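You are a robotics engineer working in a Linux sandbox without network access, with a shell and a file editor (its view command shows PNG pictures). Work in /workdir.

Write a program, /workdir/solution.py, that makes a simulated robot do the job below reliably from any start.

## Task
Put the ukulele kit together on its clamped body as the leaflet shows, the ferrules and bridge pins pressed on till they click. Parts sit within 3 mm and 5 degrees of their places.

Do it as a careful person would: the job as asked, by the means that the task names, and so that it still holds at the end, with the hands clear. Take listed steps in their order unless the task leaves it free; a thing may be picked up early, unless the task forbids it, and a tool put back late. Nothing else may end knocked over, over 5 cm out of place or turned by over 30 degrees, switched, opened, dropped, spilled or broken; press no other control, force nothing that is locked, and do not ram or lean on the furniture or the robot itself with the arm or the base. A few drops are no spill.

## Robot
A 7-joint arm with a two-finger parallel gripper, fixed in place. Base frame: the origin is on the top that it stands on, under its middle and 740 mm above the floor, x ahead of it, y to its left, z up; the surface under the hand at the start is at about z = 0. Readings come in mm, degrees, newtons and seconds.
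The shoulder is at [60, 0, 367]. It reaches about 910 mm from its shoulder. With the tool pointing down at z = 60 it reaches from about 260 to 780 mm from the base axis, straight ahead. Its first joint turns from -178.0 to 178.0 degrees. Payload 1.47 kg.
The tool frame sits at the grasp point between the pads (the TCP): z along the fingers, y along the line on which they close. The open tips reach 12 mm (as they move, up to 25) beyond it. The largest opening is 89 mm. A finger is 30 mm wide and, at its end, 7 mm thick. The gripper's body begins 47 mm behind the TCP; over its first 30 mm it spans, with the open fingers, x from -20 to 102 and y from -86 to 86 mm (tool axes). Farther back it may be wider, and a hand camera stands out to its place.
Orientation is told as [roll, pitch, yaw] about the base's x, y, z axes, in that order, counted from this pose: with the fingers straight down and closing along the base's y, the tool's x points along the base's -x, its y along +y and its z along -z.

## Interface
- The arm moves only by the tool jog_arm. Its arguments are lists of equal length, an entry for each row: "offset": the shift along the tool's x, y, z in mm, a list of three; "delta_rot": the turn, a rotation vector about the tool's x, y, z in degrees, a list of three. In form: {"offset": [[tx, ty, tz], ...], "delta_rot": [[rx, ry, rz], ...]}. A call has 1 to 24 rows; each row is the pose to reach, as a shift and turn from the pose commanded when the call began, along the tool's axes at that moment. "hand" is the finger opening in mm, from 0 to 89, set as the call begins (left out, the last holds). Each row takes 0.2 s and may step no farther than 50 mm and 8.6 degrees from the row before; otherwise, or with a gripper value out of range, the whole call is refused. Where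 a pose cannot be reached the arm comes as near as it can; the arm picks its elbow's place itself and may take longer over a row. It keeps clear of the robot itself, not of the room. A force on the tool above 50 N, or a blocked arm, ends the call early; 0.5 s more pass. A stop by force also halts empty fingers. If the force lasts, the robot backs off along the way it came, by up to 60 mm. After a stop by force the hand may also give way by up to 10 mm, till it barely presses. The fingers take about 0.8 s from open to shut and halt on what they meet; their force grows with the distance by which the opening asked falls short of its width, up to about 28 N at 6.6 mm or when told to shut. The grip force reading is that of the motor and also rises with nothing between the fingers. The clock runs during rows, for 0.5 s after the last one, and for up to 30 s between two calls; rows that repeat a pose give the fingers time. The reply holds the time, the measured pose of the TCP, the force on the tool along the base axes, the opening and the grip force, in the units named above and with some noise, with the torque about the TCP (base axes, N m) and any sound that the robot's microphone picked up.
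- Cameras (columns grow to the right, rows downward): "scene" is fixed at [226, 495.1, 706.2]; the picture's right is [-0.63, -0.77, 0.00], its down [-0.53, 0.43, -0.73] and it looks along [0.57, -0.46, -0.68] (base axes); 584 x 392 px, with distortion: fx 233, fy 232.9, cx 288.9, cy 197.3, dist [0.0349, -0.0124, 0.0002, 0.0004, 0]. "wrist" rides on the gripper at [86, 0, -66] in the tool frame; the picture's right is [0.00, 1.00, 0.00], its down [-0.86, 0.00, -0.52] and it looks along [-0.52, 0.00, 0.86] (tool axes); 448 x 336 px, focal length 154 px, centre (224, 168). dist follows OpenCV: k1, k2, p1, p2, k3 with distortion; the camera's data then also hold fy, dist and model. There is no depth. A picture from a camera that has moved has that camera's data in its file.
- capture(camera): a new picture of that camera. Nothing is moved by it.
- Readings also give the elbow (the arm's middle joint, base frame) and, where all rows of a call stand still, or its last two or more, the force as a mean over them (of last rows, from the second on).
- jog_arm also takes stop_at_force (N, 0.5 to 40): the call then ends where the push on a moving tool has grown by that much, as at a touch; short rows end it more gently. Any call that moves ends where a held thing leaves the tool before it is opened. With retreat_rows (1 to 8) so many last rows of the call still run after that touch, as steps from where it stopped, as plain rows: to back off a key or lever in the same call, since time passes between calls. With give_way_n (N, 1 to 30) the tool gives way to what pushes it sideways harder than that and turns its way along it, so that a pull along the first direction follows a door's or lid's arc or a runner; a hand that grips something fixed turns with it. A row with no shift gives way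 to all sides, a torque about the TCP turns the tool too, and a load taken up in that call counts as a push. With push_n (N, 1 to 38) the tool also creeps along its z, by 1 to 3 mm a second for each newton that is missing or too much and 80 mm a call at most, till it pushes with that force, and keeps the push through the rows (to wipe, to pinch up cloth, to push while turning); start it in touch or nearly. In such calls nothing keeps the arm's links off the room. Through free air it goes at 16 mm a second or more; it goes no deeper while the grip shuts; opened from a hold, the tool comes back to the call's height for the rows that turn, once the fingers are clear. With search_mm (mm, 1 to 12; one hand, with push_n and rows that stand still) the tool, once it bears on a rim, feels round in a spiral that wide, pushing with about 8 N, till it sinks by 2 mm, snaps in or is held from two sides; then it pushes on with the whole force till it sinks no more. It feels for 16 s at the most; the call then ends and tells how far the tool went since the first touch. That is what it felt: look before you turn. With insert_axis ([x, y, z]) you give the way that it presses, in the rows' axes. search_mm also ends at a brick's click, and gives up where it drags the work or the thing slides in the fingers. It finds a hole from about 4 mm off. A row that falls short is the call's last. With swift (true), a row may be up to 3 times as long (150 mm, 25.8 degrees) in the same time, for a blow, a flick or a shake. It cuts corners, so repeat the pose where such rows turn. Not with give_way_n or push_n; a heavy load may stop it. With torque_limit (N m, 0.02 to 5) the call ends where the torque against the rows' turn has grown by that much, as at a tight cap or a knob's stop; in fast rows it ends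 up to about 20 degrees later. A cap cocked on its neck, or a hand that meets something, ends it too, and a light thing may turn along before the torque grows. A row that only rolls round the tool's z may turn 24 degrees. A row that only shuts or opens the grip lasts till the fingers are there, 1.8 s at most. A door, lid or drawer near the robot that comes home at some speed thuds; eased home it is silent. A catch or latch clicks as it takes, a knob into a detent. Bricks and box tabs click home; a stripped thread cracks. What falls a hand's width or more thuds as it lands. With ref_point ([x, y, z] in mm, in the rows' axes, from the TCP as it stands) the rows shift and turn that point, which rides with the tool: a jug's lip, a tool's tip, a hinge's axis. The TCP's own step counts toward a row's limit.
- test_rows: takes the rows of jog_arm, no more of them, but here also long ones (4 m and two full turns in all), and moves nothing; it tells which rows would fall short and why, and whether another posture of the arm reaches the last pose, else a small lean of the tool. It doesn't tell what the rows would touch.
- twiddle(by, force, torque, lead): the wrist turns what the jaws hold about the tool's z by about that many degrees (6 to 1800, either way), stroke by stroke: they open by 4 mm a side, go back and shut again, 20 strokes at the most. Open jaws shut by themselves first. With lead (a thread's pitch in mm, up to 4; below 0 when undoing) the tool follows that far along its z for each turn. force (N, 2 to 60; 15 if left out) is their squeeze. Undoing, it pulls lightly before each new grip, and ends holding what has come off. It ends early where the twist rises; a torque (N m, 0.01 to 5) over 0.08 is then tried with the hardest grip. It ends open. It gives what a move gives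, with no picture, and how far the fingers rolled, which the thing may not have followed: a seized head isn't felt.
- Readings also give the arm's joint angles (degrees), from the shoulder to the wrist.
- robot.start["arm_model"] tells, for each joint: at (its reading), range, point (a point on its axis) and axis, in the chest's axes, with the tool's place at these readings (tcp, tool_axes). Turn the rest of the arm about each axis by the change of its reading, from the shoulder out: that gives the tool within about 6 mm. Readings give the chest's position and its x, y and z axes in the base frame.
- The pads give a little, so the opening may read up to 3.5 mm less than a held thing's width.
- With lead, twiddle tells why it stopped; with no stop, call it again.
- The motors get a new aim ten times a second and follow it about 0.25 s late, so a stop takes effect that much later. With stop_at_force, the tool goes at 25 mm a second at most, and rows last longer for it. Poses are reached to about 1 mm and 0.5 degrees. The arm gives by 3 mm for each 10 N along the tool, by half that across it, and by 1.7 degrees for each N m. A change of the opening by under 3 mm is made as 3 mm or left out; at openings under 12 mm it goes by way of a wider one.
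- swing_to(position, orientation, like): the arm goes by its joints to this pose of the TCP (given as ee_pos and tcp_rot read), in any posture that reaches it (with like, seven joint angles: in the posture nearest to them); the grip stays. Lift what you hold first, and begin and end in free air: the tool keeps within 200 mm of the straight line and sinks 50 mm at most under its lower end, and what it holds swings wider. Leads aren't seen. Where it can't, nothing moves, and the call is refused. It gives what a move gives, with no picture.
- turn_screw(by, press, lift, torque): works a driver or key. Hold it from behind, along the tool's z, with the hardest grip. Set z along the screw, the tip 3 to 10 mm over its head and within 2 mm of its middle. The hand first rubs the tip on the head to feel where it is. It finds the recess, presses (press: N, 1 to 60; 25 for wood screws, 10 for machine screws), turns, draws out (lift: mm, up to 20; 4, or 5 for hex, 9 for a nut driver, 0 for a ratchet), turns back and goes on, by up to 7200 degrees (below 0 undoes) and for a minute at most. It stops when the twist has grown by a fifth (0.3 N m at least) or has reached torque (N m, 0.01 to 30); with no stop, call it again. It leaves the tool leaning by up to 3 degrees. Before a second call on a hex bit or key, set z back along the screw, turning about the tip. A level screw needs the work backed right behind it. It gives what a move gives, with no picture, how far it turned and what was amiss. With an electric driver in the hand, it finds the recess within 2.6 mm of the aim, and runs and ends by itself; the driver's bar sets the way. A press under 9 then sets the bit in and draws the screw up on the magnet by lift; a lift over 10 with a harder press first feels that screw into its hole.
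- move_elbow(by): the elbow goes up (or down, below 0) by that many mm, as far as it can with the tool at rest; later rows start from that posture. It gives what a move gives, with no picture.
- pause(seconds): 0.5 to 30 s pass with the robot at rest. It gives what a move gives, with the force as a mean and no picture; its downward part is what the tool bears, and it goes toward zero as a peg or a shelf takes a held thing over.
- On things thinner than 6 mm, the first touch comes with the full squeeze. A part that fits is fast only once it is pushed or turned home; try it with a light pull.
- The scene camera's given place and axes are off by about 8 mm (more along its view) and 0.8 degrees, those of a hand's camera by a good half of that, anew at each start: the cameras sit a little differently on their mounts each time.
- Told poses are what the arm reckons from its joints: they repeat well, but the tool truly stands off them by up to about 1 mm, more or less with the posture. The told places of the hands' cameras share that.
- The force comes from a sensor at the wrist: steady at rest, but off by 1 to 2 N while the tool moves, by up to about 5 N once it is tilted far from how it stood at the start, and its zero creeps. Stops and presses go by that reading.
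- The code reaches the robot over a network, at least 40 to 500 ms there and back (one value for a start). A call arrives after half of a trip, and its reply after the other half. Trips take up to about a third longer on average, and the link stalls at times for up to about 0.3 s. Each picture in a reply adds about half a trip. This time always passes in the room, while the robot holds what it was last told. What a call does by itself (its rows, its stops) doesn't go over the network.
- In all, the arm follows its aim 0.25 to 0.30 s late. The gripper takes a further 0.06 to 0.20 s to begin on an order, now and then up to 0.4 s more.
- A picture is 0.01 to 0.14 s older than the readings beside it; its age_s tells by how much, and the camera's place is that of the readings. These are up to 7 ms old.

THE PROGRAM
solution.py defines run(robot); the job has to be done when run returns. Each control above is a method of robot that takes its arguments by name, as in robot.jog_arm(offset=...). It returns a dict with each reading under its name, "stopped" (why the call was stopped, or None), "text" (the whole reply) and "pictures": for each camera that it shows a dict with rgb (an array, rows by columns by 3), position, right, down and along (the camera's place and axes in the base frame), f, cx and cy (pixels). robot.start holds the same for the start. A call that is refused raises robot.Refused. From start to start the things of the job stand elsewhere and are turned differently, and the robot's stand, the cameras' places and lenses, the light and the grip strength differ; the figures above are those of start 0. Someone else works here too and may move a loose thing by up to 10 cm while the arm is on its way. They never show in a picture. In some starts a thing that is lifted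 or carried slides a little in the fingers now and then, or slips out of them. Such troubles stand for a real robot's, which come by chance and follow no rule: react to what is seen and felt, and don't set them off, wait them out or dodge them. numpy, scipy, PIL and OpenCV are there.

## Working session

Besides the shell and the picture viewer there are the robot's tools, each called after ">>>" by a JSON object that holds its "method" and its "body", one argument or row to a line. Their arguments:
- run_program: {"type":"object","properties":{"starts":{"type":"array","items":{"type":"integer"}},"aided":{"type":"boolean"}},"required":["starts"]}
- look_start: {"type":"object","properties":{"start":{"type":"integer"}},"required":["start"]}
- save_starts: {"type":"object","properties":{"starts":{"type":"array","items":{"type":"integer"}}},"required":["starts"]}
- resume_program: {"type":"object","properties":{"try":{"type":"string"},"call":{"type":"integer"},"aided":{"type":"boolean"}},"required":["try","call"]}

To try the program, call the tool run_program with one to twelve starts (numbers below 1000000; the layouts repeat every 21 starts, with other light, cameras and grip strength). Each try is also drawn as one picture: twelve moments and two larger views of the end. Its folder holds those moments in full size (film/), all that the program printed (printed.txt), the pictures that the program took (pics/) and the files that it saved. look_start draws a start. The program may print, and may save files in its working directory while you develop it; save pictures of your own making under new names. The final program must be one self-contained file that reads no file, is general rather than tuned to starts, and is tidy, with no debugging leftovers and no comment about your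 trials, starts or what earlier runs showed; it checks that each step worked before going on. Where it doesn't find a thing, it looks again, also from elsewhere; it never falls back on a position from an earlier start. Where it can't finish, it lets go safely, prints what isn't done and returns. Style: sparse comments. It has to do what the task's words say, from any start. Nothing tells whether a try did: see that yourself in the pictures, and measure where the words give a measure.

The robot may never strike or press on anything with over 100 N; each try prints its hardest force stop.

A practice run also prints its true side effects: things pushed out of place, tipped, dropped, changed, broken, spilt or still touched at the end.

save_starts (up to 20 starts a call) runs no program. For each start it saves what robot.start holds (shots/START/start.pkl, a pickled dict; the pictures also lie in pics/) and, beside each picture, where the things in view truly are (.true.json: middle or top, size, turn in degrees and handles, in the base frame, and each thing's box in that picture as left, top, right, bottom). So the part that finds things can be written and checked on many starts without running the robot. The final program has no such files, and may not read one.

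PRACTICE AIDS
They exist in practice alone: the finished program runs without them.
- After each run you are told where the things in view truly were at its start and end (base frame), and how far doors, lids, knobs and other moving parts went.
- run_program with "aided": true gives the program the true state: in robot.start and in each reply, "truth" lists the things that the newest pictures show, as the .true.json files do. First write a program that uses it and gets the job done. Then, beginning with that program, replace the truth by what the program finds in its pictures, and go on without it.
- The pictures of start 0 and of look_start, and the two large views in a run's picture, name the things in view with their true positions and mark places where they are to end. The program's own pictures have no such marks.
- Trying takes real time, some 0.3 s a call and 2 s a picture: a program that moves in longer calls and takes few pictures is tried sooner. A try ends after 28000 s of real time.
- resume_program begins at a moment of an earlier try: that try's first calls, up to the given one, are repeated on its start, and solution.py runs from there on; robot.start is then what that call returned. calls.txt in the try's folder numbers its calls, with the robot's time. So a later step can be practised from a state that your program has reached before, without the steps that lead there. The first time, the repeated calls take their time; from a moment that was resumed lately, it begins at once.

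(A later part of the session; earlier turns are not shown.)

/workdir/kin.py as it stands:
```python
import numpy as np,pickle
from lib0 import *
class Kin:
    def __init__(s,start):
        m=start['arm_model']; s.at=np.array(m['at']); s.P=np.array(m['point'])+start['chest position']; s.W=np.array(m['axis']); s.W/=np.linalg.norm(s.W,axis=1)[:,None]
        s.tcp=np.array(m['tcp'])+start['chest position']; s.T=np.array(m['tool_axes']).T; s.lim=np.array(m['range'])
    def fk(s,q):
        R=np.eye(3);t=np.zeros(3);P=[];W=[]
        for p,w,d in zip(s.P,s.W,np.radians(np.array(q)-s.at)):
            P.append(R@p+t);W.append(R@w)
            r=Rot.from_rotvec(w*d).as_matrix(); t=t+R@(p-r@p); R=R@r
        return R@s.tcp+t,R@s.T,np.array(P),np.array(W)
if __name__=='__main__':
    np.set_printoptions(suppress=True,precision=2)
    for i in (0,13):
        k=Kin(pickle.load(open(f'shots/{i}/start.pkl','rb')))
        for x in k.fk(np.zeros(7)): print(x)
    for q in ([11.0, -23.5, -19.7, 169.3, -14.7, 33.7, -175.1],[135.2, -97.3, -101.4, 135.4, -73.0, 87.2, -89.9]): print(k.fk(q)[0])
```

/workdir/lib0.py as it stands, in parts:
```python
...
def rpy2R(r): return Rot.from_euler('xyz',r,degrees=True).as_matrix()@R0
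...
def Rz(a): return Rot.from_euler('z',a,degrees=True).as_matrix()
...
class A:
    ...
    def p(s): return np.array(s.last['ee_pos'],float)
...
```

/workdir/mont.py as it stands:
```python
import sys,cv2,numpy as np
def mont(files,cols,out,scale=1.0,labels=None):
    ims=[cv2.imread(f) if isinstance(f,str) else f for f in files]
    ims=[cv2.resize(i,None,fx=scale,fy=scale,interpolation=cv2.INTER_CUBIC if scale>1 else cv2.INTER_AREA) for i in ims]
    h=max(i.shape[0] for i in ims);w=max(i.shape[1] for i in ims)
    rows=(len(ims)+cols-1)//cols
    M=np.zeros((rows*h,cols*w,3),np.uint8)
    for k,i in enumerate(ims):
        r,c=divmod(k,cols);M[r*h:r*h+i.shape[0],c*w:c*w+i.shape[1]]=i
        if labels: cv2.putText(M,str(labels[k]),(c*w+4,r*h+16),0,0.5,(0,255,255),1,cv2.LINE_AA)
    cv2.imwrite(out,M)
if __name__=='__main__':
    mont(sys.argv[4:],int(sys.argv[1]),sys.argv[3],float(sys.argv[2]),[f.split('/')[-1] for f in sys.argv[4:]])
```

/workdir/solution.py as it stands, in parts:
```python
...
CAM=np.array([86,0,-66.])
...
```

```bash
cd /workdir; cat > ba.py <<'E'
import glob,pickle,numpy as np,cv2,sys
from lib0 import *
from scipy.optimize import least_squares
np.set_printoptions(suppress=True,precision=2,linewidth=160)
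def load(dirs):
    V={}
    for d in dirs:
        for f in sorted(glob.glob(d+'/*.pkl')):
            x=pickle.load(open(f,'rb'));p=x['pic']
            M=np.array([p['right'],p['down'],p['along']]).T; u,_,vt=np.linalg.svd(M)
            V[d[-10:-7]+f.split('/')[-1][:-4]]=dict(rgb=p['rgb'],C=np.array(p['position']),M=u@vt,ee=np.array(x['ee']),R=rpy2R(x['rot']))
    return V
F=153.8
def cam(v,h):
    return v['C']+v['M']@h[:3], v['M']@Rot.from_rotvec(h[3:6],degrees=True).as_matrix()
def proj(X,C,M,f=F,c=(224,168)):
    x=(X-C)@M; return x[...,:2]/x[...,2:]*f+c
def ray(uv,M,f=F,c=(224,168)):
    d=np.c_[(uv-c)/f,np.ones(len(uv))]@M.T; return d/np.linalg.norm(d,axis=1)[:,None]
if __name__=='__main__':
    V=load(sys.argv[1:]); names=list(V)
    sift=cv2.SIFT_create(contrastThreshold=0.03,enable_precise_upscale=True)
    for v in V.values():
        g=cv2.cvtColor(v['rgb'],cv2.COLOR_RGB2GRAY)
        m=np.full(g.shape,255,np.uint8); m[200:]=0
        k,d=sift.detectAndCompute(g,m); v['k']=np.array([x.pt for x in k]); v['d']=d
    bf=cv2.BFMatcher(); pairs=[]
    for i,a in enumerate(names):
        for b in names[i+1:]:
            A_,B=V[a],V[b]
            base=np.linalg.norm(A_['C']-B['C'])
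            if base<25 or base>300: continue
            ms=[m for m,n in bf.knnMatch(A_['d'],B['d'],k=2) if m.distance<0.7*n.distance]
            if len(ms)<5: continue
            ua=A_['k'][[m.queryIdx for m in ms]];ub=B['k'][[m.trainIdx for m in ms]]
            ra,rb=ray(ua,A_['M']),ray(ub,B['M']); n=np.cross(ra,rb); s=np.linalg.norm(n,axis=1); t=B['C']-A_['C']
            la=(np.cross(t,rb)*n).sum(1)/s**2; X=A_['C']+ra*la[:,None]
            ok=(np.abs(n@t/s)<10)&(la>60)&(la<500)&(X[:,2]>-15)&(s>0.1)
            if ok.sum()>=5: pairs.append((a,b,ua[ok],ub[ok],la[ok]))
    print(len(pairs),sum(len(p[2]) for p in pairs))
    def res(h):
        out=[];f=F+h[6];c=np.array([224,168])+h[7:9]
        for a,b,ua,ub,la in pairs:
            Ca,Ma=cam(V[a],h);Cb,Mb=cam(V[b],h)
            n=np.cross(ray(ua,Ma,f,c),ray(ub,Mb,f,c)); out.append(n@(Cb-Ca)/np.linalg.norm(n,axis=1)/la*F/np.sqrt(max(1,len(la)/15)))
        return np.concatenate(out)
    r=least_squares(lambda h:res(np.r_[h,0,-.5,-.5]),np.zeros(6),loss='cauchy',f_scale=0.5); print(r.x,np.median(np.abs(r.fun)),r.cost)
    r=least_squares(res,np.r_[r.x,0,0,0],loss='cauchy',f_scale=0.5); print(r.x,np.median(np.abs(r.fun)),r.cost)
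    print(np.sqrt(np.diag(np.linalg.inv(r.jac.T@r.jac)))*0.4)
E
python3 ba.py runs/003_start3 runs/004_start3 runs/005_start3
```

```text
423 8534
[-1.93 -2.5   1.63  0.08 -0.11 -0.4 ] 0.19172346371869736 631.196912562908
[-2.   -2.47  1.57  0.05 -0.13 -0.4   0.04 -0.64 -0.4 ] 0.19236071221730847 630.8432125348418
[0.08 0.1  0.12 0.03 0.02 0.01 0.12 0.08 0.09]
```

```bash
cd /workdir
cat > meas.py <<'E'
from ba import *
from mont import mont
H3=np.array([-1.93,-2.5,1.63,0.08,-0.11,-0.4]); CC=(223.5,167.5)
def views(dirs,h=H3):
    V=load(dirs)
    for v in V.values(): v['C'],v['M']=cam(v,h)
    return V
def ortho(v,o,yaw,xr,yr,z,s,ticks=10,gain=1):
    xs=np.arange(xr[0],xr[1],1/s);ys=np.arange(yr[1],yr[0],-1/s)
    X,Y=np.meshgrid(xs,ys);P=np.stack([X,Y,np.full_like(X,z)],-1)@Rz(yaw).T+[o[0],o[1],0]
    uv=proj(P,v['C'],v['M'],F,CC).astype(np.float32)
    im=cv2.remap(v['rgb'][:,:,::-1].copy(),uv[...,0],uv[...,1],cv2.INTER_CUBIC)
    if gain!=1: im=(255*(im/255.)**(1/gain)).astype(np.uint8)
    if ticks:
        for x in range(int(np.ceil(xr[0]/ticks))*ticks,int(xr[1]),ticks):
            for y in range(int(np.ceil(yr[0]/ticks))*ticks,int(yr[1]),ticks):
                cv2.circle(im,(int(round((x-xr[0])*s)),int(round((yr[1]-y)*s))),1,(0,255,0),-1)
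            cv2.putText(im,str(x),(int((x-xr[0])*s)-8,im.shape[0]-4),0,0.35,(0,255,255),1,cv2.LINE_AA)
        for y in range(int(np.ceil(yr[0]/ticks))*ticks,int(yr[1]),ticks): cv2.putText(im,str(y),(0,int((yr[1]-y)*s)+4),0,0.35,(0,255,255),1,cv2.LINE_AA)
    return im
def sweep(vs,o,yaw,xr,yr,zs,s=2):
    out=[]
    for z in zs:
        ims=[cv2.cvtColor(ortho(v,o,yaw,xr,yr,z,s,0),cv2.COLOR_BGR2GRAY).astype(float) for v in vs]
        ims=[(i-i.mean())/(i.std()+1e-6) for i in ims]
        out.append(np.var(ims,axis=0).mean())
    k=int(np.argmin(out)); return zs[k],out[k]
E
python3 - <<'E'
import sys; sys.path.insert(0,'/workdir')
from meas import *
V=views(['runs/004_start3','runs/005_start3'])
print(list(V))
vs=[V[k] for k in ['004jig2','004jig3','005body_1','005body_7','005mort_0','005mort_1','005mort_3']]
print(sweep(vs,(298,32),0,(-30,30),(-30,30),np.arange(50,80,.25)))
vs=[V[k] for k in ['004fb1','004fb2','005fb_0','005fb_1']]
print(sweep(vs,(189,250),-94,(-40,40),(-15,15),np.arange(10,25,.25)))
vs=[V[k] for k in ['004ros','004br','005ros_0']]
print(sweep(vs,(143,438),0,(-20,20),(-20,20),np.arange(5,25,.25)))
mont([ortho(V[k],(298,0),-90,(-130,170),(-100,100),62,3,20) for k in ['005body_7','004jig3']],2,'v/a.png')
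E
```

```text
['004br', '004fb1', '004fb2', '004hold1', '004hold2', '004jig1', '004jig2', '004jig3', '004l_00', '004l_01', '004l_02', '004l_03', '004l_10', '004l_11', '004l_12', '004l_13', '004l_20', '004l_21', '004l_22', '004l_23', '004neck1', '004neck2', '004neck3', '004over1', '004over2', '004ros', '005body_0', '005body_1', '005body_2', '005body_3', '005body_4', '005body_5', '005body_6', '005body_7', '005br_0', '005br_1', '005br_2', '005br_3', '005dow_0', '005dow_1', '005dow_2', '005dow_3', '005fb_0', '005fb_1', '005fb_2', '005fb_3', '005fer_0', '005fer_1', '005fer_2', '005fer_3', '005head_0', '005head_1', '005head_2', '005head_3', '005heel_0', '005heel_1', '005heel_2', '005heel_3', '005mid_0', '005mid_1', '005mid_2', '005mid_3', '005mort_0', '005mort_1', '005mort_2', '005mort_3', '005nut_0', '005nut_1', '005nut_2', '005nut_3', '005pin_0', '005pin_1', '005pin_2', '005pin_3', '005ros_0', '005ros_1', '005ros_2', '005ros_3']
(np.float64(65.0), np.float64(0.016789009856944818))
(np.float64(17.25), np.float64(0.08148744899743043))
(np.float64(12.5), np.float64(0.18694245041061053))
```

View /workdir/v/a.png

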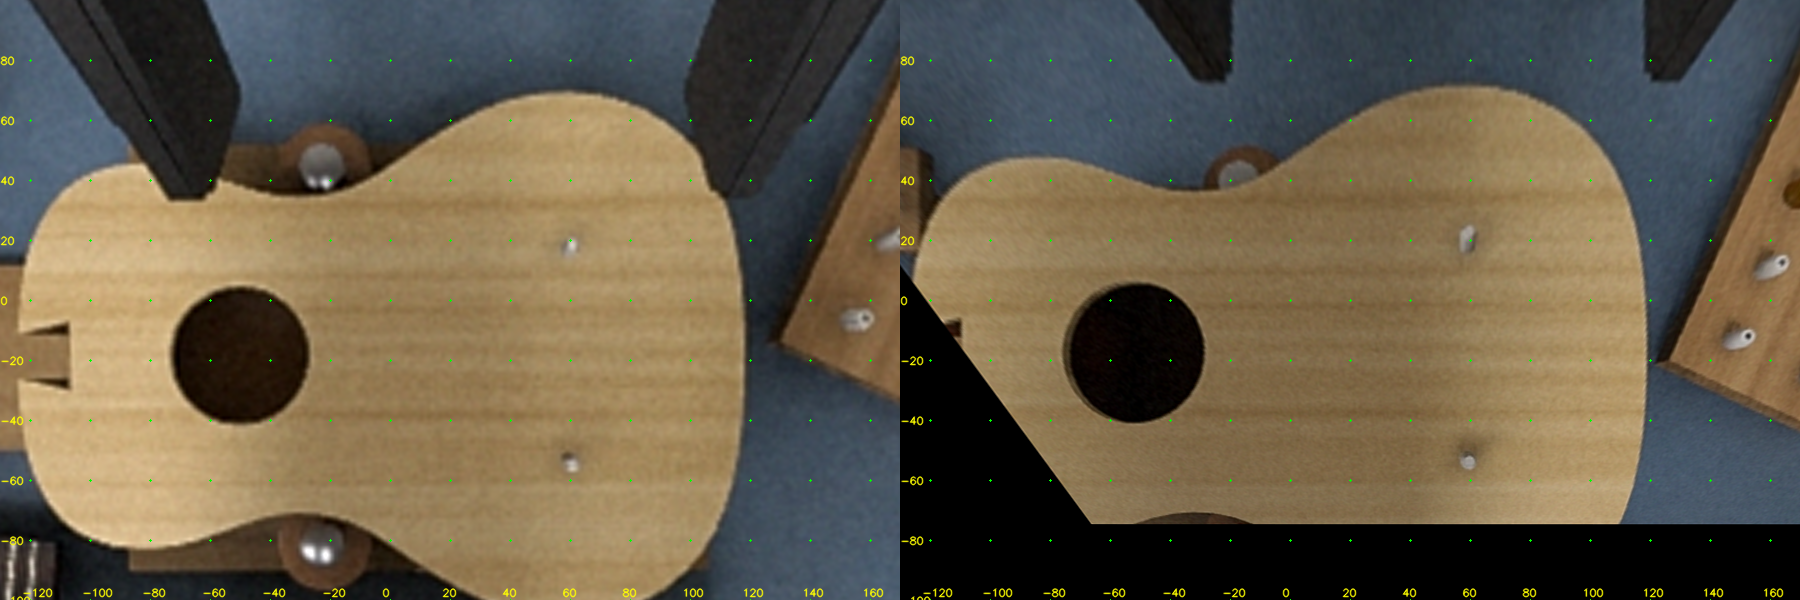

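```bash
cd /workdir; cat > sc.py <<'E'
import pickle,numpy as np,cv2,json
from lib0 import *
from mont import mont
def projs(pic,P):
    M=np.array([pic['right'],pic['down'],pic['along']]).T
    x=(P-pic['position'])@M; z=x[...,2:]; n=x[...,:2]/np.maximum(z,1)
    r2=(n**2).sum(-1,keepdims=True); d=pic.get('dist',np.zeros(5))
    uv=n*(1+d[0]*r2+d[1]*r2**2)*pic['f']+[pic['cx']-.5,pic['cy']-.5]
    uv[(z[...,0]<1)|(r2[...,0]>3.5)]=-1
    return uv
def top(pic,z,s=2):
    xs=np.arange(-150,900,s);ys=np.arange(-850,850,s)
    X,Y=np.meshgrid(xs,ys,indexing='ij');uv=projs(pic,np.stack([X,Y,np.full(X.shape,z)],-1).astype(float)).astype(np.float32)
    return cv2.remap(pic['rgb'],uv[...,0],uv[...,1],cv2.INTER_LINEAR)
def truth(i):
    T={}
    for c in ('scene','wrist'):
        for t in json.load(open(f'/workdir/shots/{i}/pics/000_{c}.true.json'))['things']: T[t['name']]=t
    return T
def body_template(s=2):
    half=np.array([(-73,0),(-73,15),(-69,40),(-58,57),(-35,64),(-15,60),(5,54),(20,53),(40,59),(60,71),(85,83),(108,86),(135,79),(155,62),(164,35),(167,0)])
    return np.r_[half,half[::-1]*[1,-1]]
if __name__=='__main__':
    out={}
    for i in range(20):
        d=pickle.load(open(f'shots/{i}/start.pkl','rb'));pic=d['pictures']['scene']
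        im=top(pic,65).astype(np.float32); g=np.log(im+8); f=np.clip((g[...,1]-g[...,2])/0.3,-1,1)*0.5+np.clip(g[...,1]-np.median(g[...,1][im[...,1]>0]),-.7,.7)
        best=(-9,)
        for yaw in range(0,360,2):
            P=body_template()@Rz(yaw)[:2,:2].T; t=np.zeros((200,200),np.uint8)
            cv2.fillPoly(t,[np.round(P[:,::-1]/2+100).astype(np.int32)],1); cv2.circle(t,(100,100),11,0,-1)
            T=cv2.GaussianBlur(t.astype(np.float32),(0,0),1)-cv2.GaussianBlur(t.astype(np.float32),(0,0),4)
            r=cv2.filter2D(f,-1,T); k=np.unravel_index(np.argmax(r),r.shape)
            if r[k]>best[0]: best=(r[k],k[0]*2-150,k[1]*2-850,yaw)
        out[i]=best[1:]; o=np.array(best[1:3]);yaw=best[3];Rr=Rz(yaw)[:2,:2]
        T=truth(i)
        print(i,np.round(best),'base',np.round((np.array([60,0])-o)@Rr),' '.join(f"{n.split()[-1][:4]}{np.round((np.array(t['centre'][:2])-o)@Rr).astype(int)}{(t['yaw']-yaw+180)%360-180:.0f}" for n,t in T.items() if n.split()[-1] in 'neck fretboard bridge rosette nut leaflet mug'.split()))
    pickle.dump(out,open('jig0.pkl','wb'))
E
python3 sc.py | sed 's/\[ */[/g; s/  */ /g'
```

```text
0 [395. 316. -88. 226.] base [115. -245.] neck[-278 117]-1 fret[-141 -197]23 brid[-401 -226]65 rose[-421 3]20 nut[294 156]75 mug[457 326]89
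1 [408. 294. -70. 224.] base [120. -213.] neck[-385 130]-5 fret[-104 -179]12 brid[-353 -172]89 rose[-452 -60]-35 nut[315 149]78 leaf[-210 339]3
2 [306. 284. 146. 270.] base [146. -224.] neck[-353 114]1 fret[-198 -179]18 brid[-398 -172]91 rose[-382 -100]21 nut[225 137]104 leaf[-163 301]-4
3 [407. 278. 26. 270.] base [26. -218.] neck[-347 87]1 fret[-224 -89]-4 brid[-418 -227]72 rose[-412 -135]33 nut[294 147]65 leaf[-190 307]5
4 [417. 282. 154. 270.] base [154. -222.] neck[-349 101]6 fret[-194 -139]8 brid[-367 -185]97 rose[-486 -35]14 nut[285 100]108 leaf[-32 305]-8 mug[444 338]90
5 [427. 350. -288. 180.] base [290. -288.] neck[-296 93]-2 fret[-122 -187]-8 brid[-368 -203]127 rose[-320 -106]29 nut[281 101]91
6 [419. 282. 156. 270.] base [156. -222.] neck[-356 89]2 fret[-202 -99]4 brid[-379 -186]106 rose[-426 -86]-14 nut[265 168]93 leaf[-166 289]-2
7 [413. 276. 154. 270.] base [154. -216.] neck[-333 135]2 fret[-176 -180]3 brid[-459 -93]93 rose[-489 -11]17 nut[310 98]72 leaf[-44 316]-2
8 [461. 268. 146. 270.] base [146. -208.] neck[-380 127]-2 fret[-233 -141]-4 brid[-415 -125]60 rose[-487 -38]-34 nut[255 186]86
9 [448. 298. -114. 226.] base [83. -250.] neck[-305 82]-1 fret[-199 -154]-10 brid[-435 -160]72 rose[-509 -27]-2 leaf[-144 304]-5
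10 [383. 302. -68. 224.] base [127. -217.] neck[-346 103]1 fret[-65 -167]-5 brid[-359 -151]82 rose[-418 -74]-27 nut[285 144]95
11 [425. 324. -198. 134.] base [326. 52.] neck[-296 90]-1 fret[-111 -180]-6 brid[-316 -201]127 rose[-462 -114]-17 nut[291 -81]89
12 [258. 290. -88. 226.] base [96. -227.] neck[-301 124]-2 fret[-221 -137]-15 brid[-436 -154]103 rose[-404 -55]-22 nut[293 52]99 mug[438 345]89
13 [435. 280. -408. 270.] base [-408. -220.] neck[-370 103]-4 fret[-167 -183]2 brid[-398 -108]69 rose[-480 -32]-5 nut[257 14]99 leaf[-138 292]-4
14 [375. 276. -340. 272.] base [-347. -204.] neck[-367 113]-3 fret[-123 -132]-4 brid[-356 -63]89 rose[-467 -43]-29 nut[281 -4]126
15 [380. 296. -108. 224.] base [95. -242.] neck[-411 87]2 fret[-234 -150]35 brid[-414 -128]64 rose[-440 -52]4 nut[230 129]99 leaf[-97 288]3
16 [464. 332. -290. 182.] base [262. -299.] neck[-311 106]2 fret[-170 -190]1 brid[-409 -223]121 rose[-354 -111]-8 nut[246 135]112 leaf[-173 292]-1
17 [385. 234. -158. 226.] base [7. -235.] neck[-358 109]6 fret[-237 -91]-3 brid[-326 -198]94 rose[-401 -101]-23 nut[285 95]81 leaf[-55 312]4
18 [336. 308. -102. 224.] base [108. -246.] neck[-387 97]4 fret[-178 -188]-10 brid[-353 -171]97 rose[-483 -61]-8 nut[326 83]66 leaf[-106 295]-5
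19 [340. 294. 36. 270.] base [36. -234.] neck[-354 101]-3 fret[-213 -120]-5 brid[-321 -232]119 rose[-441 -90]-20 mug[426 326]90
```

```bash
cd /workdir
cat > lib1.py <<'E'
import numpy as np, cv2, pickle
from scipy.spatial.transform import Rotation as Rot
R0=np.diag([-1.,1,-1]); CAM=np.array([86.4,0,-66.3])
def rpy2R(r): return Rot.from_euler('xyz',r,degrees=True).as_matrix()@R0
def R2rpy(R): return Rot.from_matrix(R@R0).as_euler('xyz',degrees=True)
def Rz(a): return Rot.from_euler('z',a,degrees=True).as_matrix()
def down(yaw,pitch=0): return Rz(yaw)@Rot.from_euler('y',pitch,degrees=True).as_matrix()@R0
def rod(v): return cv2.Rodrigues(np.asarray(v,float))[0]
def wrap(a): return (a+180)%360-180
class Kin:
    def __init__(s,start):
        m=start['arm_model']; s.at=np.array(m['at']); s.P=np.array(m['point'])+start['chest position']; s.W=np.array(m['axis']); s.W/=np.linalg.norm(s.W,axis=1)[:,None]
        s.tcp=np.array(m['tcp'])+start['chest position']; s.T=np.array(m['tool_axes']).T; s.lim=np.array(m['range'])
    def fk(s,q):
        R=np.eye(3);t=np.zeros(3);P=[];W=[]
        for p,w,d in zip(s.P,s.W,np.radians(np.array(q)-s.at)):
            P.append(R@p+t);W.append(R@w)
            r=rod(w*d); t=t+R@(p-r@p); R=R@r
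        return R@s.tcp+t,R@s.T,np.array(P),np.array(W)
    def ik(s,p,R,q=None):
        if q is None:
            az=np.degrees(np.arctan2(p[1],p[0]-60)); yaw=R2rpy(R)[2]
            q=np.array([az,10,0,130,0,40,wrap(az-yaw+180)])
        q=np.array(q,float); free=[0,1,3,4,5,6]
        for _ in range(60):
            t,T,P,W=s.fk(q); e=np.r_[p-t,200*Rot.from_matrix(R@T.T).as_rotvec()]
            if np.linalg.norm(e)<0.05:
                q=wrap(q); return q if np.all((q>s.lim[:,0]+2)&(q<s.lim[:,1]-2)) else None
            J=np.r_[np.cross(W,t-P).T,200*W.T][:,free]
            d=np.degrees(np.linalg.solve(J.T@J+25*np.eye(6),J.T@e)); q[free]+=d*min(1,15/np.abs(d).max())
class A:
    def __init__(s,robot):
        s.r=robot; s.last=robot.start; s.k=Kin(robot.start)
    @property
    def p(s): return np.array(s.last['ee_pos'],float)
    @property
    def R(s): return rpy2R(s.last['tcp_rot'])
    def go(s,p,R=None,step=40,**kw):
        p=np.array(p,float); R=s.R if R is None else R
        d=s.R.T@(p-s.p); rv=Rot.from_matrix(s.R.T@R).as_rotvec(degrees=True)
        n=int(max(np.linalg.norm(d)/step,np.linalg.norm(rv)/8,0))+1
        s.last=s.r.jog_arm(offset=[list(d*(k+1)/n) for k in range(n)],delta_rot=[list(rv*(k+1)/n) for k in range(n)],**kw)
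        if s.last['stopped']: print('STOP',s.last['stopped'])
        return s.last
    def swing(s,p,R):
        q=s.k.ik(np.array(p,float),R)
        if q is None: print('no ik'); return False
        try: s.last=s.r.swing_to(position=list(p),orientation=list(R2rpy(R)),like=list(q))
        except s.r.Refused as e: print('refused',e); return False
        return True
    def snap(s,name,cam='wrist'):
        r=s.r.capture(camera=cam); pic=r['pictures'][cam]
        pickle.dump(dict(pic=pic,ee=s.last['ee_pos'],rot=s.last['tcp_rot'],truth=r.get('truth'),width=s.last['width']),open(name+'.pkl','wb'))
        return r
    def at(s,name,tgt,z,yaw,back,pitch=0,safe=170):
        R=down(yaw,pitch); p=np.array([*tgt,z],float); p[:2]-=(Rz(yaw)@[-back,0,0])[:2]
        if s.k.ik(p,R) is None: print(name,'skip'); return
        if s.p[2]<safe-5: s.go([s.p[0],s.p[1],safe])
        if not s.swing([p[0],p[1],max(safe,z)],R): return
        r=s.go(p,R); s.last=s.r.pause(seconds=0.5); s.snap(name); return r
E
cat lib1.py > solution.py; cat >> solution.py <<'E'
def run(robot):
    a=A(robot); J=224; o=np.array([308,-102.])
    W=lambda x,y,o=o,J=J: o+(Rz(J)@[x,y,0])[:2]
    a.go([a.p[0],a.p[1],300])
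    for k,yaw in enumerate((0,90,180,270)): a.at(f'body_{k}',W(45,0),190,J+yaw,70)
    def round_(nm,t,z,Y,yaws=(0,90,180,270)):
        for k,yaw in enumerate(yaws):
            a.at(f'{nm}_t{k}',t,z,Y+yaw,86); a.at(f'{nm}_o{k}',t,z+10,Y+yaw,-5,pitch=-15)
    round_('mort',W(-65,0),90,J); round_('dow',W(110,0),95,J)
    a.at('rest_0',W(-370,0),100,J,50);a.at('rest_1',W(-370,0),100,J+180,20);a.at('rest_2',W(-370,0),100,J+90,20)
    N=lambda x,y=0: W(x,y,np.array([654,97.]),-132)
    round_('heel',N(140),85,-132,(0,90,180)); round_('mid',N(-30),85,-132,(0,90,180)); round_('head',N(-110),85,-132,(0,90,180))
    Fb=lambda x: W(x,0,np.array([306,157.]),-146)
    for k,x in enumerate((-70,0,70)): a.at(f'fb_{k}',Fb(x),100 if k==1 else 45,-146+90,80)
    a.at('fb_3',Fb(0),60,-146+90,0,-15);a.at('fb_4',Fb(-90),50,-146+180,80);a.at('fb_5',Fb(-90),50,-146,0,-15)
    round_('br',[443,266],36,-39); round_('ros',[613,278],36,-144,(0,90,180))
    Hd=lambda y: W(0,y,np.array([112,-333.]),-160)
    round_('pin',Hd(-65),50,-160,(0,180,270)); round_('fer',Hd(5),50,-160,(0,180,270)); round_('nut',Hd(78),50,-160,(0,180,270))
    a.go([a.p[0],a.p[1],170]); R=down(120); p=np.array([250,-400,60.]); a.swing(p+[0,0,110],R); a.go(p,R)
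    for w in (89,60,40,30,20,12,8,0):
        a.go([*p[:2],32],R,hand=w); a.last=robot.pause(seconds=1); a.snap(f'hand_{w}')
        r=a.go([*p[:2],5],R,step=2,stop_at_force=3); r=a.last=robot.pause(seconds=.5); print(w,r['width'],r['gripper_force'],r['ee_pos'],r['contact_force'])
    a.go(p,R)
    for k in range(12):
        t=p+[[.3,0,0],[1,0,0],[1,.5,0],[0,0,0]][k//3]; r=a.go(t,R); print(np.round(a.p-t,1),r['tcp_rot'])
    print(r['text'])
E
```

```text
(no output)
```

>>> {"method": "run_program", "body": {
  "starts": [18]
}}

```text
start 18: the program ran to its end; ended at 550 s after 403 calls; force stops 0; side effects: none; picture: runs/006_start18/film.png
truly, at the start (base frame, mm): ukulele neck middle [654.0, 97.0, 31.0], turned -132.0 degrees; fretboard middle [306.0, 157.0, 15.0], turned -146.0 degrees; bridge middle [443.0, 266.0, 5.0], turned -39.0 degrees; carved rosette middle [613.0, 278.0, 6.0], turned -144.0 degrees; bone nut middle [131.0, -388.0, 18.0], turned -70.0 degrees; bone saddle middle [144.0, -424.0, 19.0], turned -70.0 degrees; brass ferrule middle [125.0, -309.0, 18.0], turned -160.0 degrees; brass ferrule middle [87.0, -323.0, 18.0], turned -160.0 degrees; brass ferrule middle [137.0, -343.0, 18.0], turned -160.0 degrees; brass ferrule middle [99.0, -357.0, 18.0], turned -160.0 degrees; leaflet middle [589.0, -241.0, 133.0], turned -141.0 degrees; parts holder middle [112.0, -333.0, 8.0], turned -160.0 degrees
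truly, at the end (base frame, mm): ukulele neck middle [654.0, 97.0, 31.0], turned -132.0 degrees; fretboard middle [306.0, 157.0, 15.0], turned -146.0 degrees; bridge middle [506.0, 230.0, 5.0], turned -42.0 degrees; bone nut middle [131.0, -388.0, 18.0], turned -70.0 degrees; bone saddle middle [144.0, -424.0, 19.0], turned -70.0 degrees; brass ferrule middle [125.0, -309.0, 18.0], turned -160.0 degrees; brass ferrule middle [87.0, -323.0, 18.0], turned -160.0 degrees; brass ferrule middle [137.0, -343.0, 18.0], turned -160.0 degrees; brass ferrule middle [99.0, -357.0, 18.0], turned -160.0 degrees; parts holder middle [112.0, -333.0, 8.0], turned -160.0 degrees; leaflet middle [589.0, -241.0, 133.0], turned -141.0 degrees
kip
fb_4 skip
pin_t2 skip
STOP stopped in row 12: the force on the tool changed by as much as was asked; the commanded pose now lies on the row's line, as far along as the tool got
89 88.8 0.3 [250.0, -400.4, 12.3] [-0.2, -0.1, 0.3]
STOP stopped in row 8: the force on the tool changed by as much as was asked; the commanded pose now lies on the row's line, as far along as the tool got
60 60.1 0.1 [249.9, -400.3, 21.0] [-0.3, -0.5, -0.1]
STOP stopped in row 6: the force on the tool changed by as much as was asked; the commanded pose now lies on the row's line, as far along as the tool got
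40 39.9 0.1 [250.2, -400.3, 24.3] [0.1, -0.4, 0.0]
STOP stopped in row 6: the force on the tool changed by as much as was asked; the commanded pose now lies on the row's line, as far along as the tool got
30 30.0 0.0 [249.8, -399.7, 25.3] [0.0, -0.4, 0.2]
STOP stopped in row 6: the force on the tool changed by as much as was asked; the commanded pose now lies on the row's line, as far along as the tool got
20 19.9 0.1 [250.1, -400.3, 25.5] [0.4, -0.3, 0.4]
STOP stopped in row 6: the force on the tool changed by as much as was asked; the commanded pose now lies on the row's line, as far along as the tool got
12 12.0 0.1 [250.3, -400.3, 25.4] [0.3, -0.2, 0.1]
STOP stopped in row 6: the force on the tool changed by as much as was asked; the commanded pose now lies on the row's line, as far along as the tool got
8 8.0 0.0 [249.8, -400.1, 25.2] [0.1, -0.4, -0.2]
STOP stopped in row 6: the force on the tool changed by as much as was asked; the commanded pose now lies on the row's line, as far along as the tool got
0 0.0 22.7 [249.5, -400.1, 24.6] [0.0, -0.4, 0.3]
[0.2 0.7 0.3] [0.2, -0.3, 120.0]
[-0.2 -0.3 -0.8] [-0.1, 0.1, 119.9]
[0.7 0.7 0.5] [0.2, -0.2, 120.0]
[-0.8 -0.4  0.3] [-0.1, 0.2, 120.0]
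[ 0.4 -0.1 -0.5] [-0.1, 0.2, 120.0]
[-0.4  0.1  0.6] [0.2, -0.2, 120.0]
[-0.4 -0.2 -0.7] [0.2, -0.2, 120.0]
[1.  0.2 0.5] [-0.1, 0.2, 120.0]
[-0.5 -0.1  0.2] [-0.1, 0.2, 120.0]
[ 0.  -0.4 -0.1] [-0.2, -0.5, 120.0]
[-0.2  0.3 -0.4] [-0.1, 0.2, 120.0]
[-0.2 -0.1 -0.2] [0.2, -0.2, 120.0]
time_s: 550.4
ee_pos: [249.8, -400.1, 59.8]
tcp_rot: [0.2, -0.2, 120.0]
contact_force: [0.2, -0.6, -0.5]
torque: [0.09, 0.02, 0.0]
width: 0.0
gripper_force: 22.8
joint angles: [-62.3, 27.1, -2.0, 133.4, 2.0, 19.6, -5.9]
elbow: [142.0, -160.0, 604.0]
joints allow a turn about the tool's z of: [220.0, -220.0]
chest position: [0.0, -0.0, 367.0]
chest axes: [[1.0, 0.0, 0.0], [0.0, 1.0, 0.0], [0.0, 0.0, 1.0]]
```

```bash
cd /workdir
sed -i "s/V\[d\[-10:-7\]+f/V[d.split('\/')[-1][:3]+f/" ba.py; grep -c skip runs/006_start18/printed.txt; python3 ba.py runs/006_start18; python3 - <<'E'
import sys; sys.path.insert(0,'/workdir')
from meas import *
V=load(['runs/006_start18'])
def crop(k,box): return V['006'+k]['rgb'][box[1]:box[3],box[0]:box[2],::-1]
L=['pin_o0','fer_o0','nut_o0','nut_o2','ros_o0','head_o1','heel_o0','heel_o1','mort_o0','dow_o0','hand_8','hand_30']
L=[k for k in L if '006'+k in V]
mont([(255*(crop(k,(124,110,324,290))/255.)**.7).astype(np.uint8) for k in L],4,'v/a.png',2.2,L)
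E
```

```text
9
41 333
[ 1.39  2.17 -1.31  0.06 -0.18  0.16] 0.6512376601177745 76.36057579248343
[ 1.39  1.75 -0.28  0.03 -0.23  0.17 -1.14 -0.63 -0.69] 0.6573313812508992 75.98055627518748
[0.17 0.52 0.84 0.15 0.06 0.05 0.52 0.28 0.62]
```

View /workdir/v/a.png

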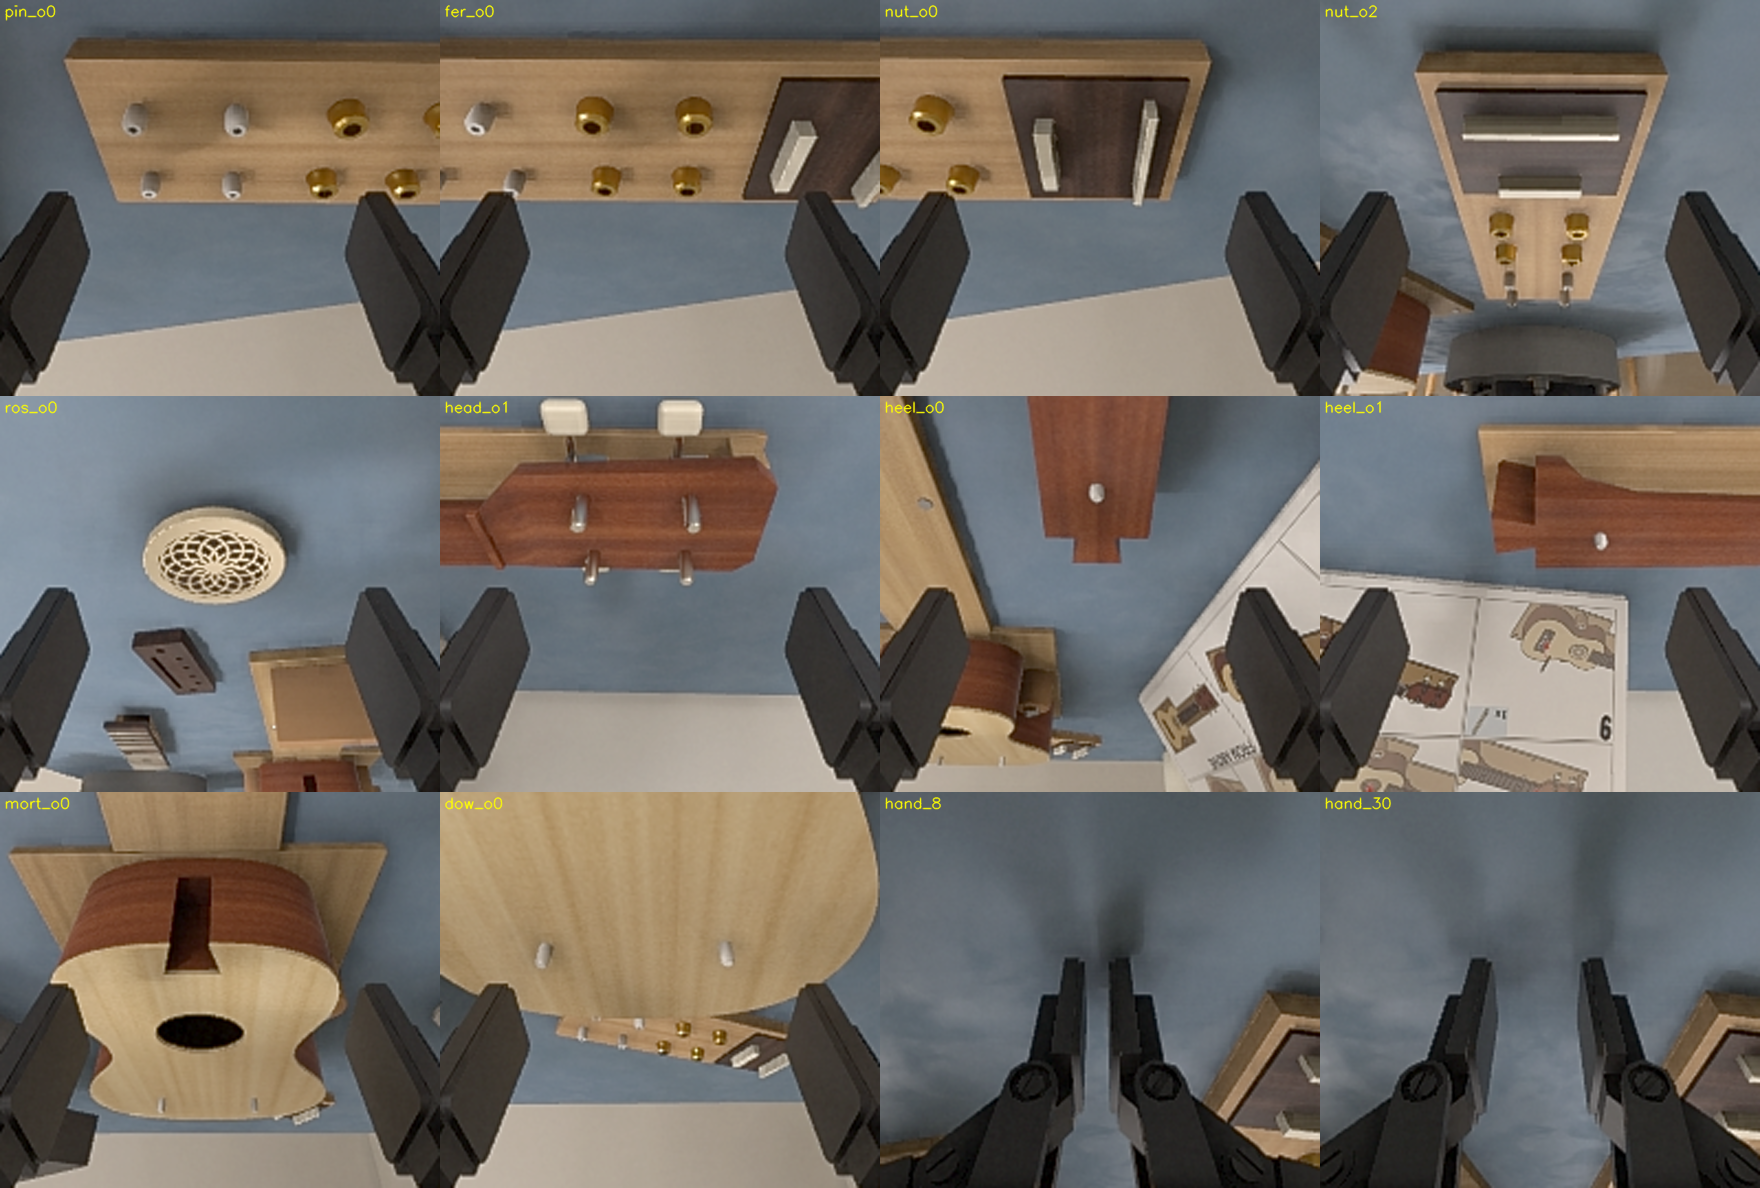

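```bash
cd /workdir; python3 - <<'E'
import sys; sys.path.insert(0,'/workdir')
from meas import *
V=views(['runs/006_start18'],np.array([1.39,2.17,-1.31,0.06,-0.18,0.16]))
print(' '.join(k[3:] for k in V))
g=lambda *a:[V['006'+k] for k in a if '006'+k in V]
N=(654,97)
print('neck top',sweep(g('heel_t0','heel_t1','heel_t2'),N,-132,(135,162),(-22,22),np.arange(40,56,.25)))
print('bridge',sweep(g('br_t0','br_t1','br_t2','br_t3'),(506,230),-42,(-12,12),(-40,40),np.arange(4,14,.25)))
a=ortho(V['006heel_t1'],N,-132,(60,170),(-30,30),46,8,10,1.4)
b=ortho(V['006head_t1'],N,-132,(-165,-45),(-50,50),42,7,10,1.4)
c=ortho(V['006mid_t1'],N,-132,(-80,30),(-30,30),46,8,10,1.4)
d=ortho(V['006mort_t1'],(308,-102),224,(-85,30),(-28,28),65,7,10,1.2)
M=np.zeros((1100,1730,3),np.uint8)
M[:480,:880]=a;M[480:960,:880]=c;M[:700,885:885+840]=b;M[705:705+d.shape[0],885:885+d.shape[1]]=d
cv2.imwrite('v/a.png',M)
E
```

```text
body_0 body_1 body_2 br_o0 br_o1 br_o2 br_o3 br_t0 br_t1 br_t2 br_t3 dow_o0 dow_o2 dow_o3 dow_t0 dow_t2 fb_0 fb_1 fb_2 fb_3 fb_5 fer_o0 fer_o1 fer_o2 fer_t0 fer_t1 fer_t2 hand_0 hand_12 hand_20 hand_30 hand_40 hand_60 hand_8 hand_89 head_o1 head_o2 head_t0 heel_o0 heel_o1 heel_o2 heel_t0 heel_t1 heel_t2 mid_o0 mid_o1 mid_o2 mid_t0 mid_t1 mid_t2 mort_o0 mort_o1 mort_o2 mort_o3 mort_t0 mort_t1 mort_t2 mort_t3 nut_o0 nut_o1 nut_o2 nut_t0 nut_t1 nut_t2 pin_o0 pin_o1 pin_o2 pin_t0 pin_t1 rest_0 rest_1 rest_2 ros_o0 ros_o1 ros_o2 ros_t0 ros_t1 ros_t2
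neck top (np.float64(40.0), np.float64(0.06617980926502658))
bridge (np.float64(4.0), np.float64(0.4684761275956014))Traceback (most recent call last):
  File "<stdin>", line 10, in <module>
KeyError: '006head_t1'
```

View /workdir/v/a.png

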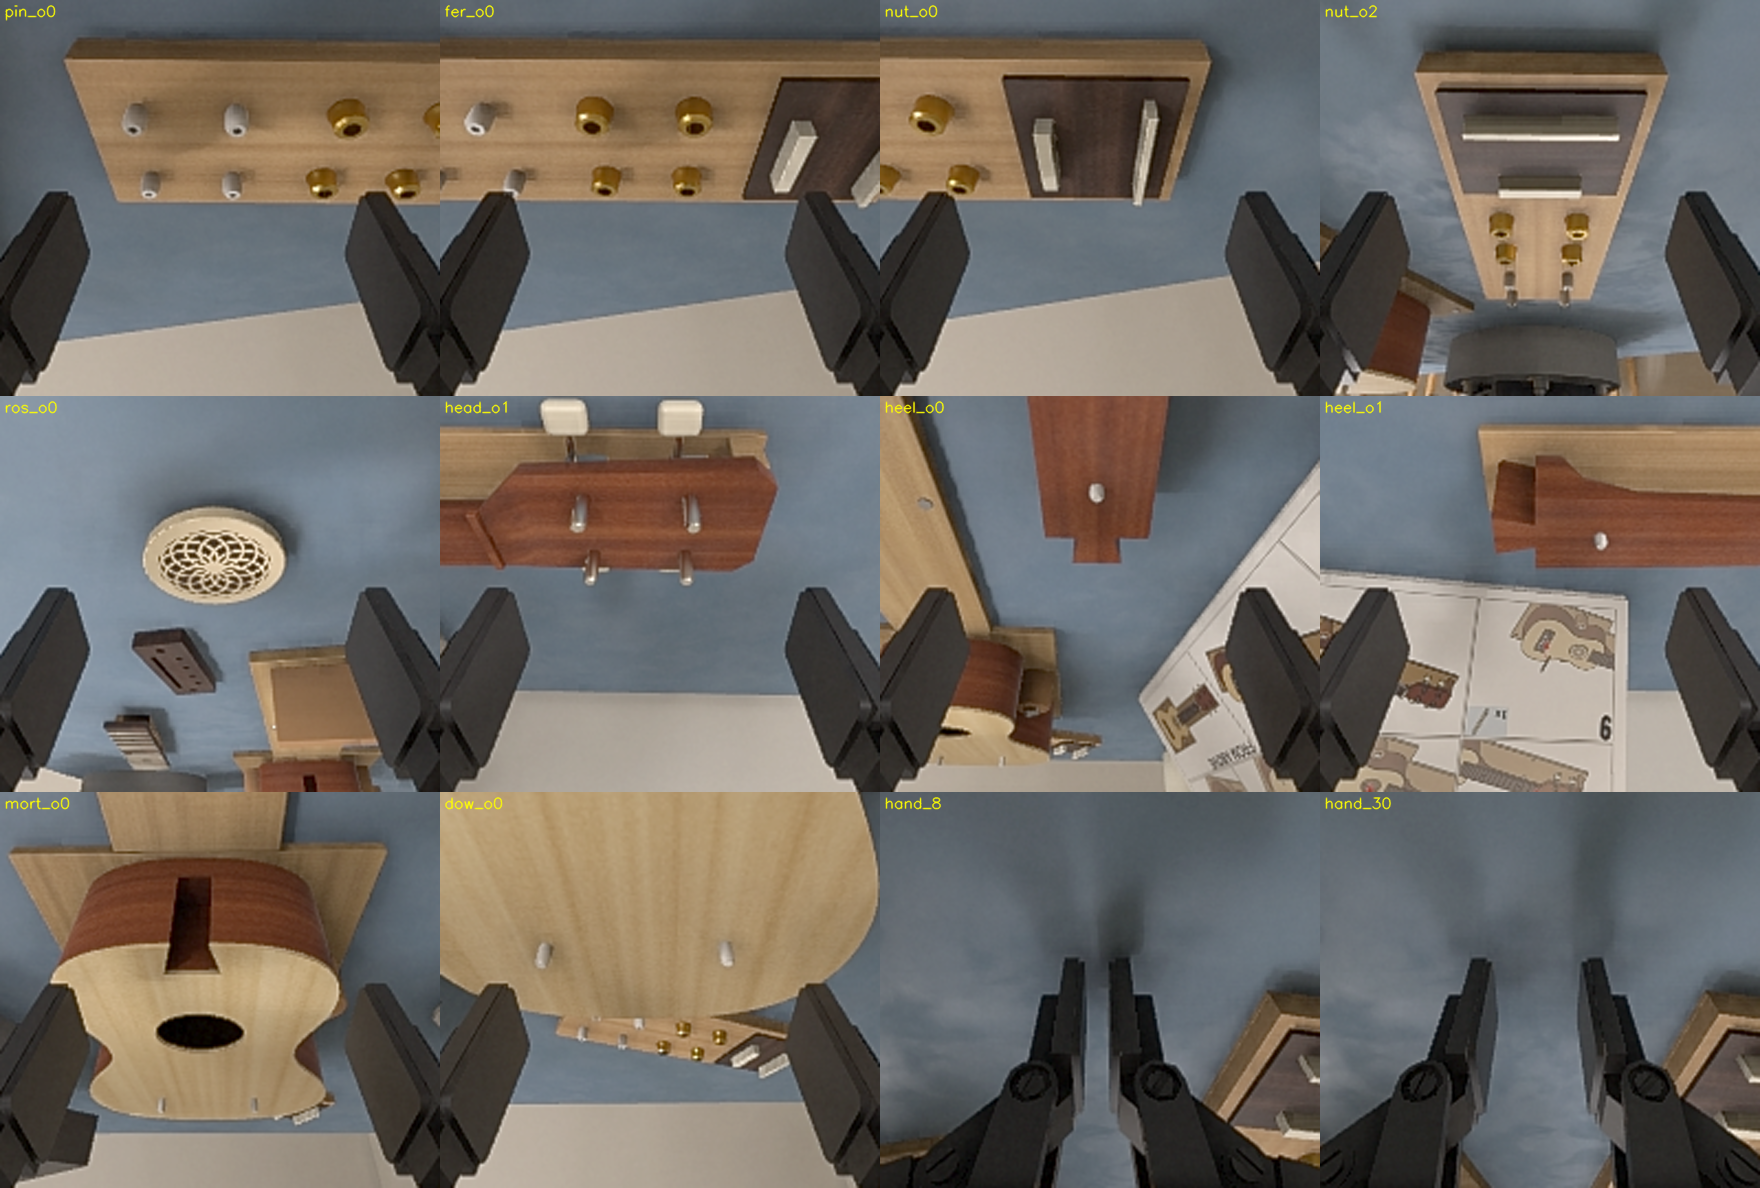

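```bash
cd /workdir; rm v/a.png; python3 - <<'E'
import sys; sys.path.insert(0,'/workdir')
from meas import *
V=views(['runs/006_start18'],np.array([1.39,2.17,-1.31,0.06,-0.18,0.16]))
g=lambda *a:[V['006'+k] for k in a if '006'+k in V]
N=(654,97)
print('neck top',sweep(g('heel_t0','heel_t1','heel_t2'),N,-132,(135,162),(-22,22),np.arange(25,56,.25)))
a=ortho(V['006heel_t1'],N,-132,(60,170),(-30,30),40,8,10,1.4)
b=ortho(V['006head_t0'],N,-132,(-165,-45),(-50,50),36,7,10,1.4)
c=ortho(V['006mid_t1'],N,-132,(-80,30),(-30,30),40,8,10,1.4)
d=ortho(V['006mort_t1'],(308,-102),224,(-85,30),(-28,28),65,7,10,1.2)
M=np.zeros((1100,1730,3),np.uint8)
M[:480,:880]=a;M[480:960,:880]=c;M[:700,885:885+840]=b[:700,:840];M[705:705+d.shape[0],885:885+d.shape[1]]=d
cv2.imwrite('v/a.png',M)
E
```

```text
neck top (np.float64(25.0), np.float64(0.025048477815290276))
```

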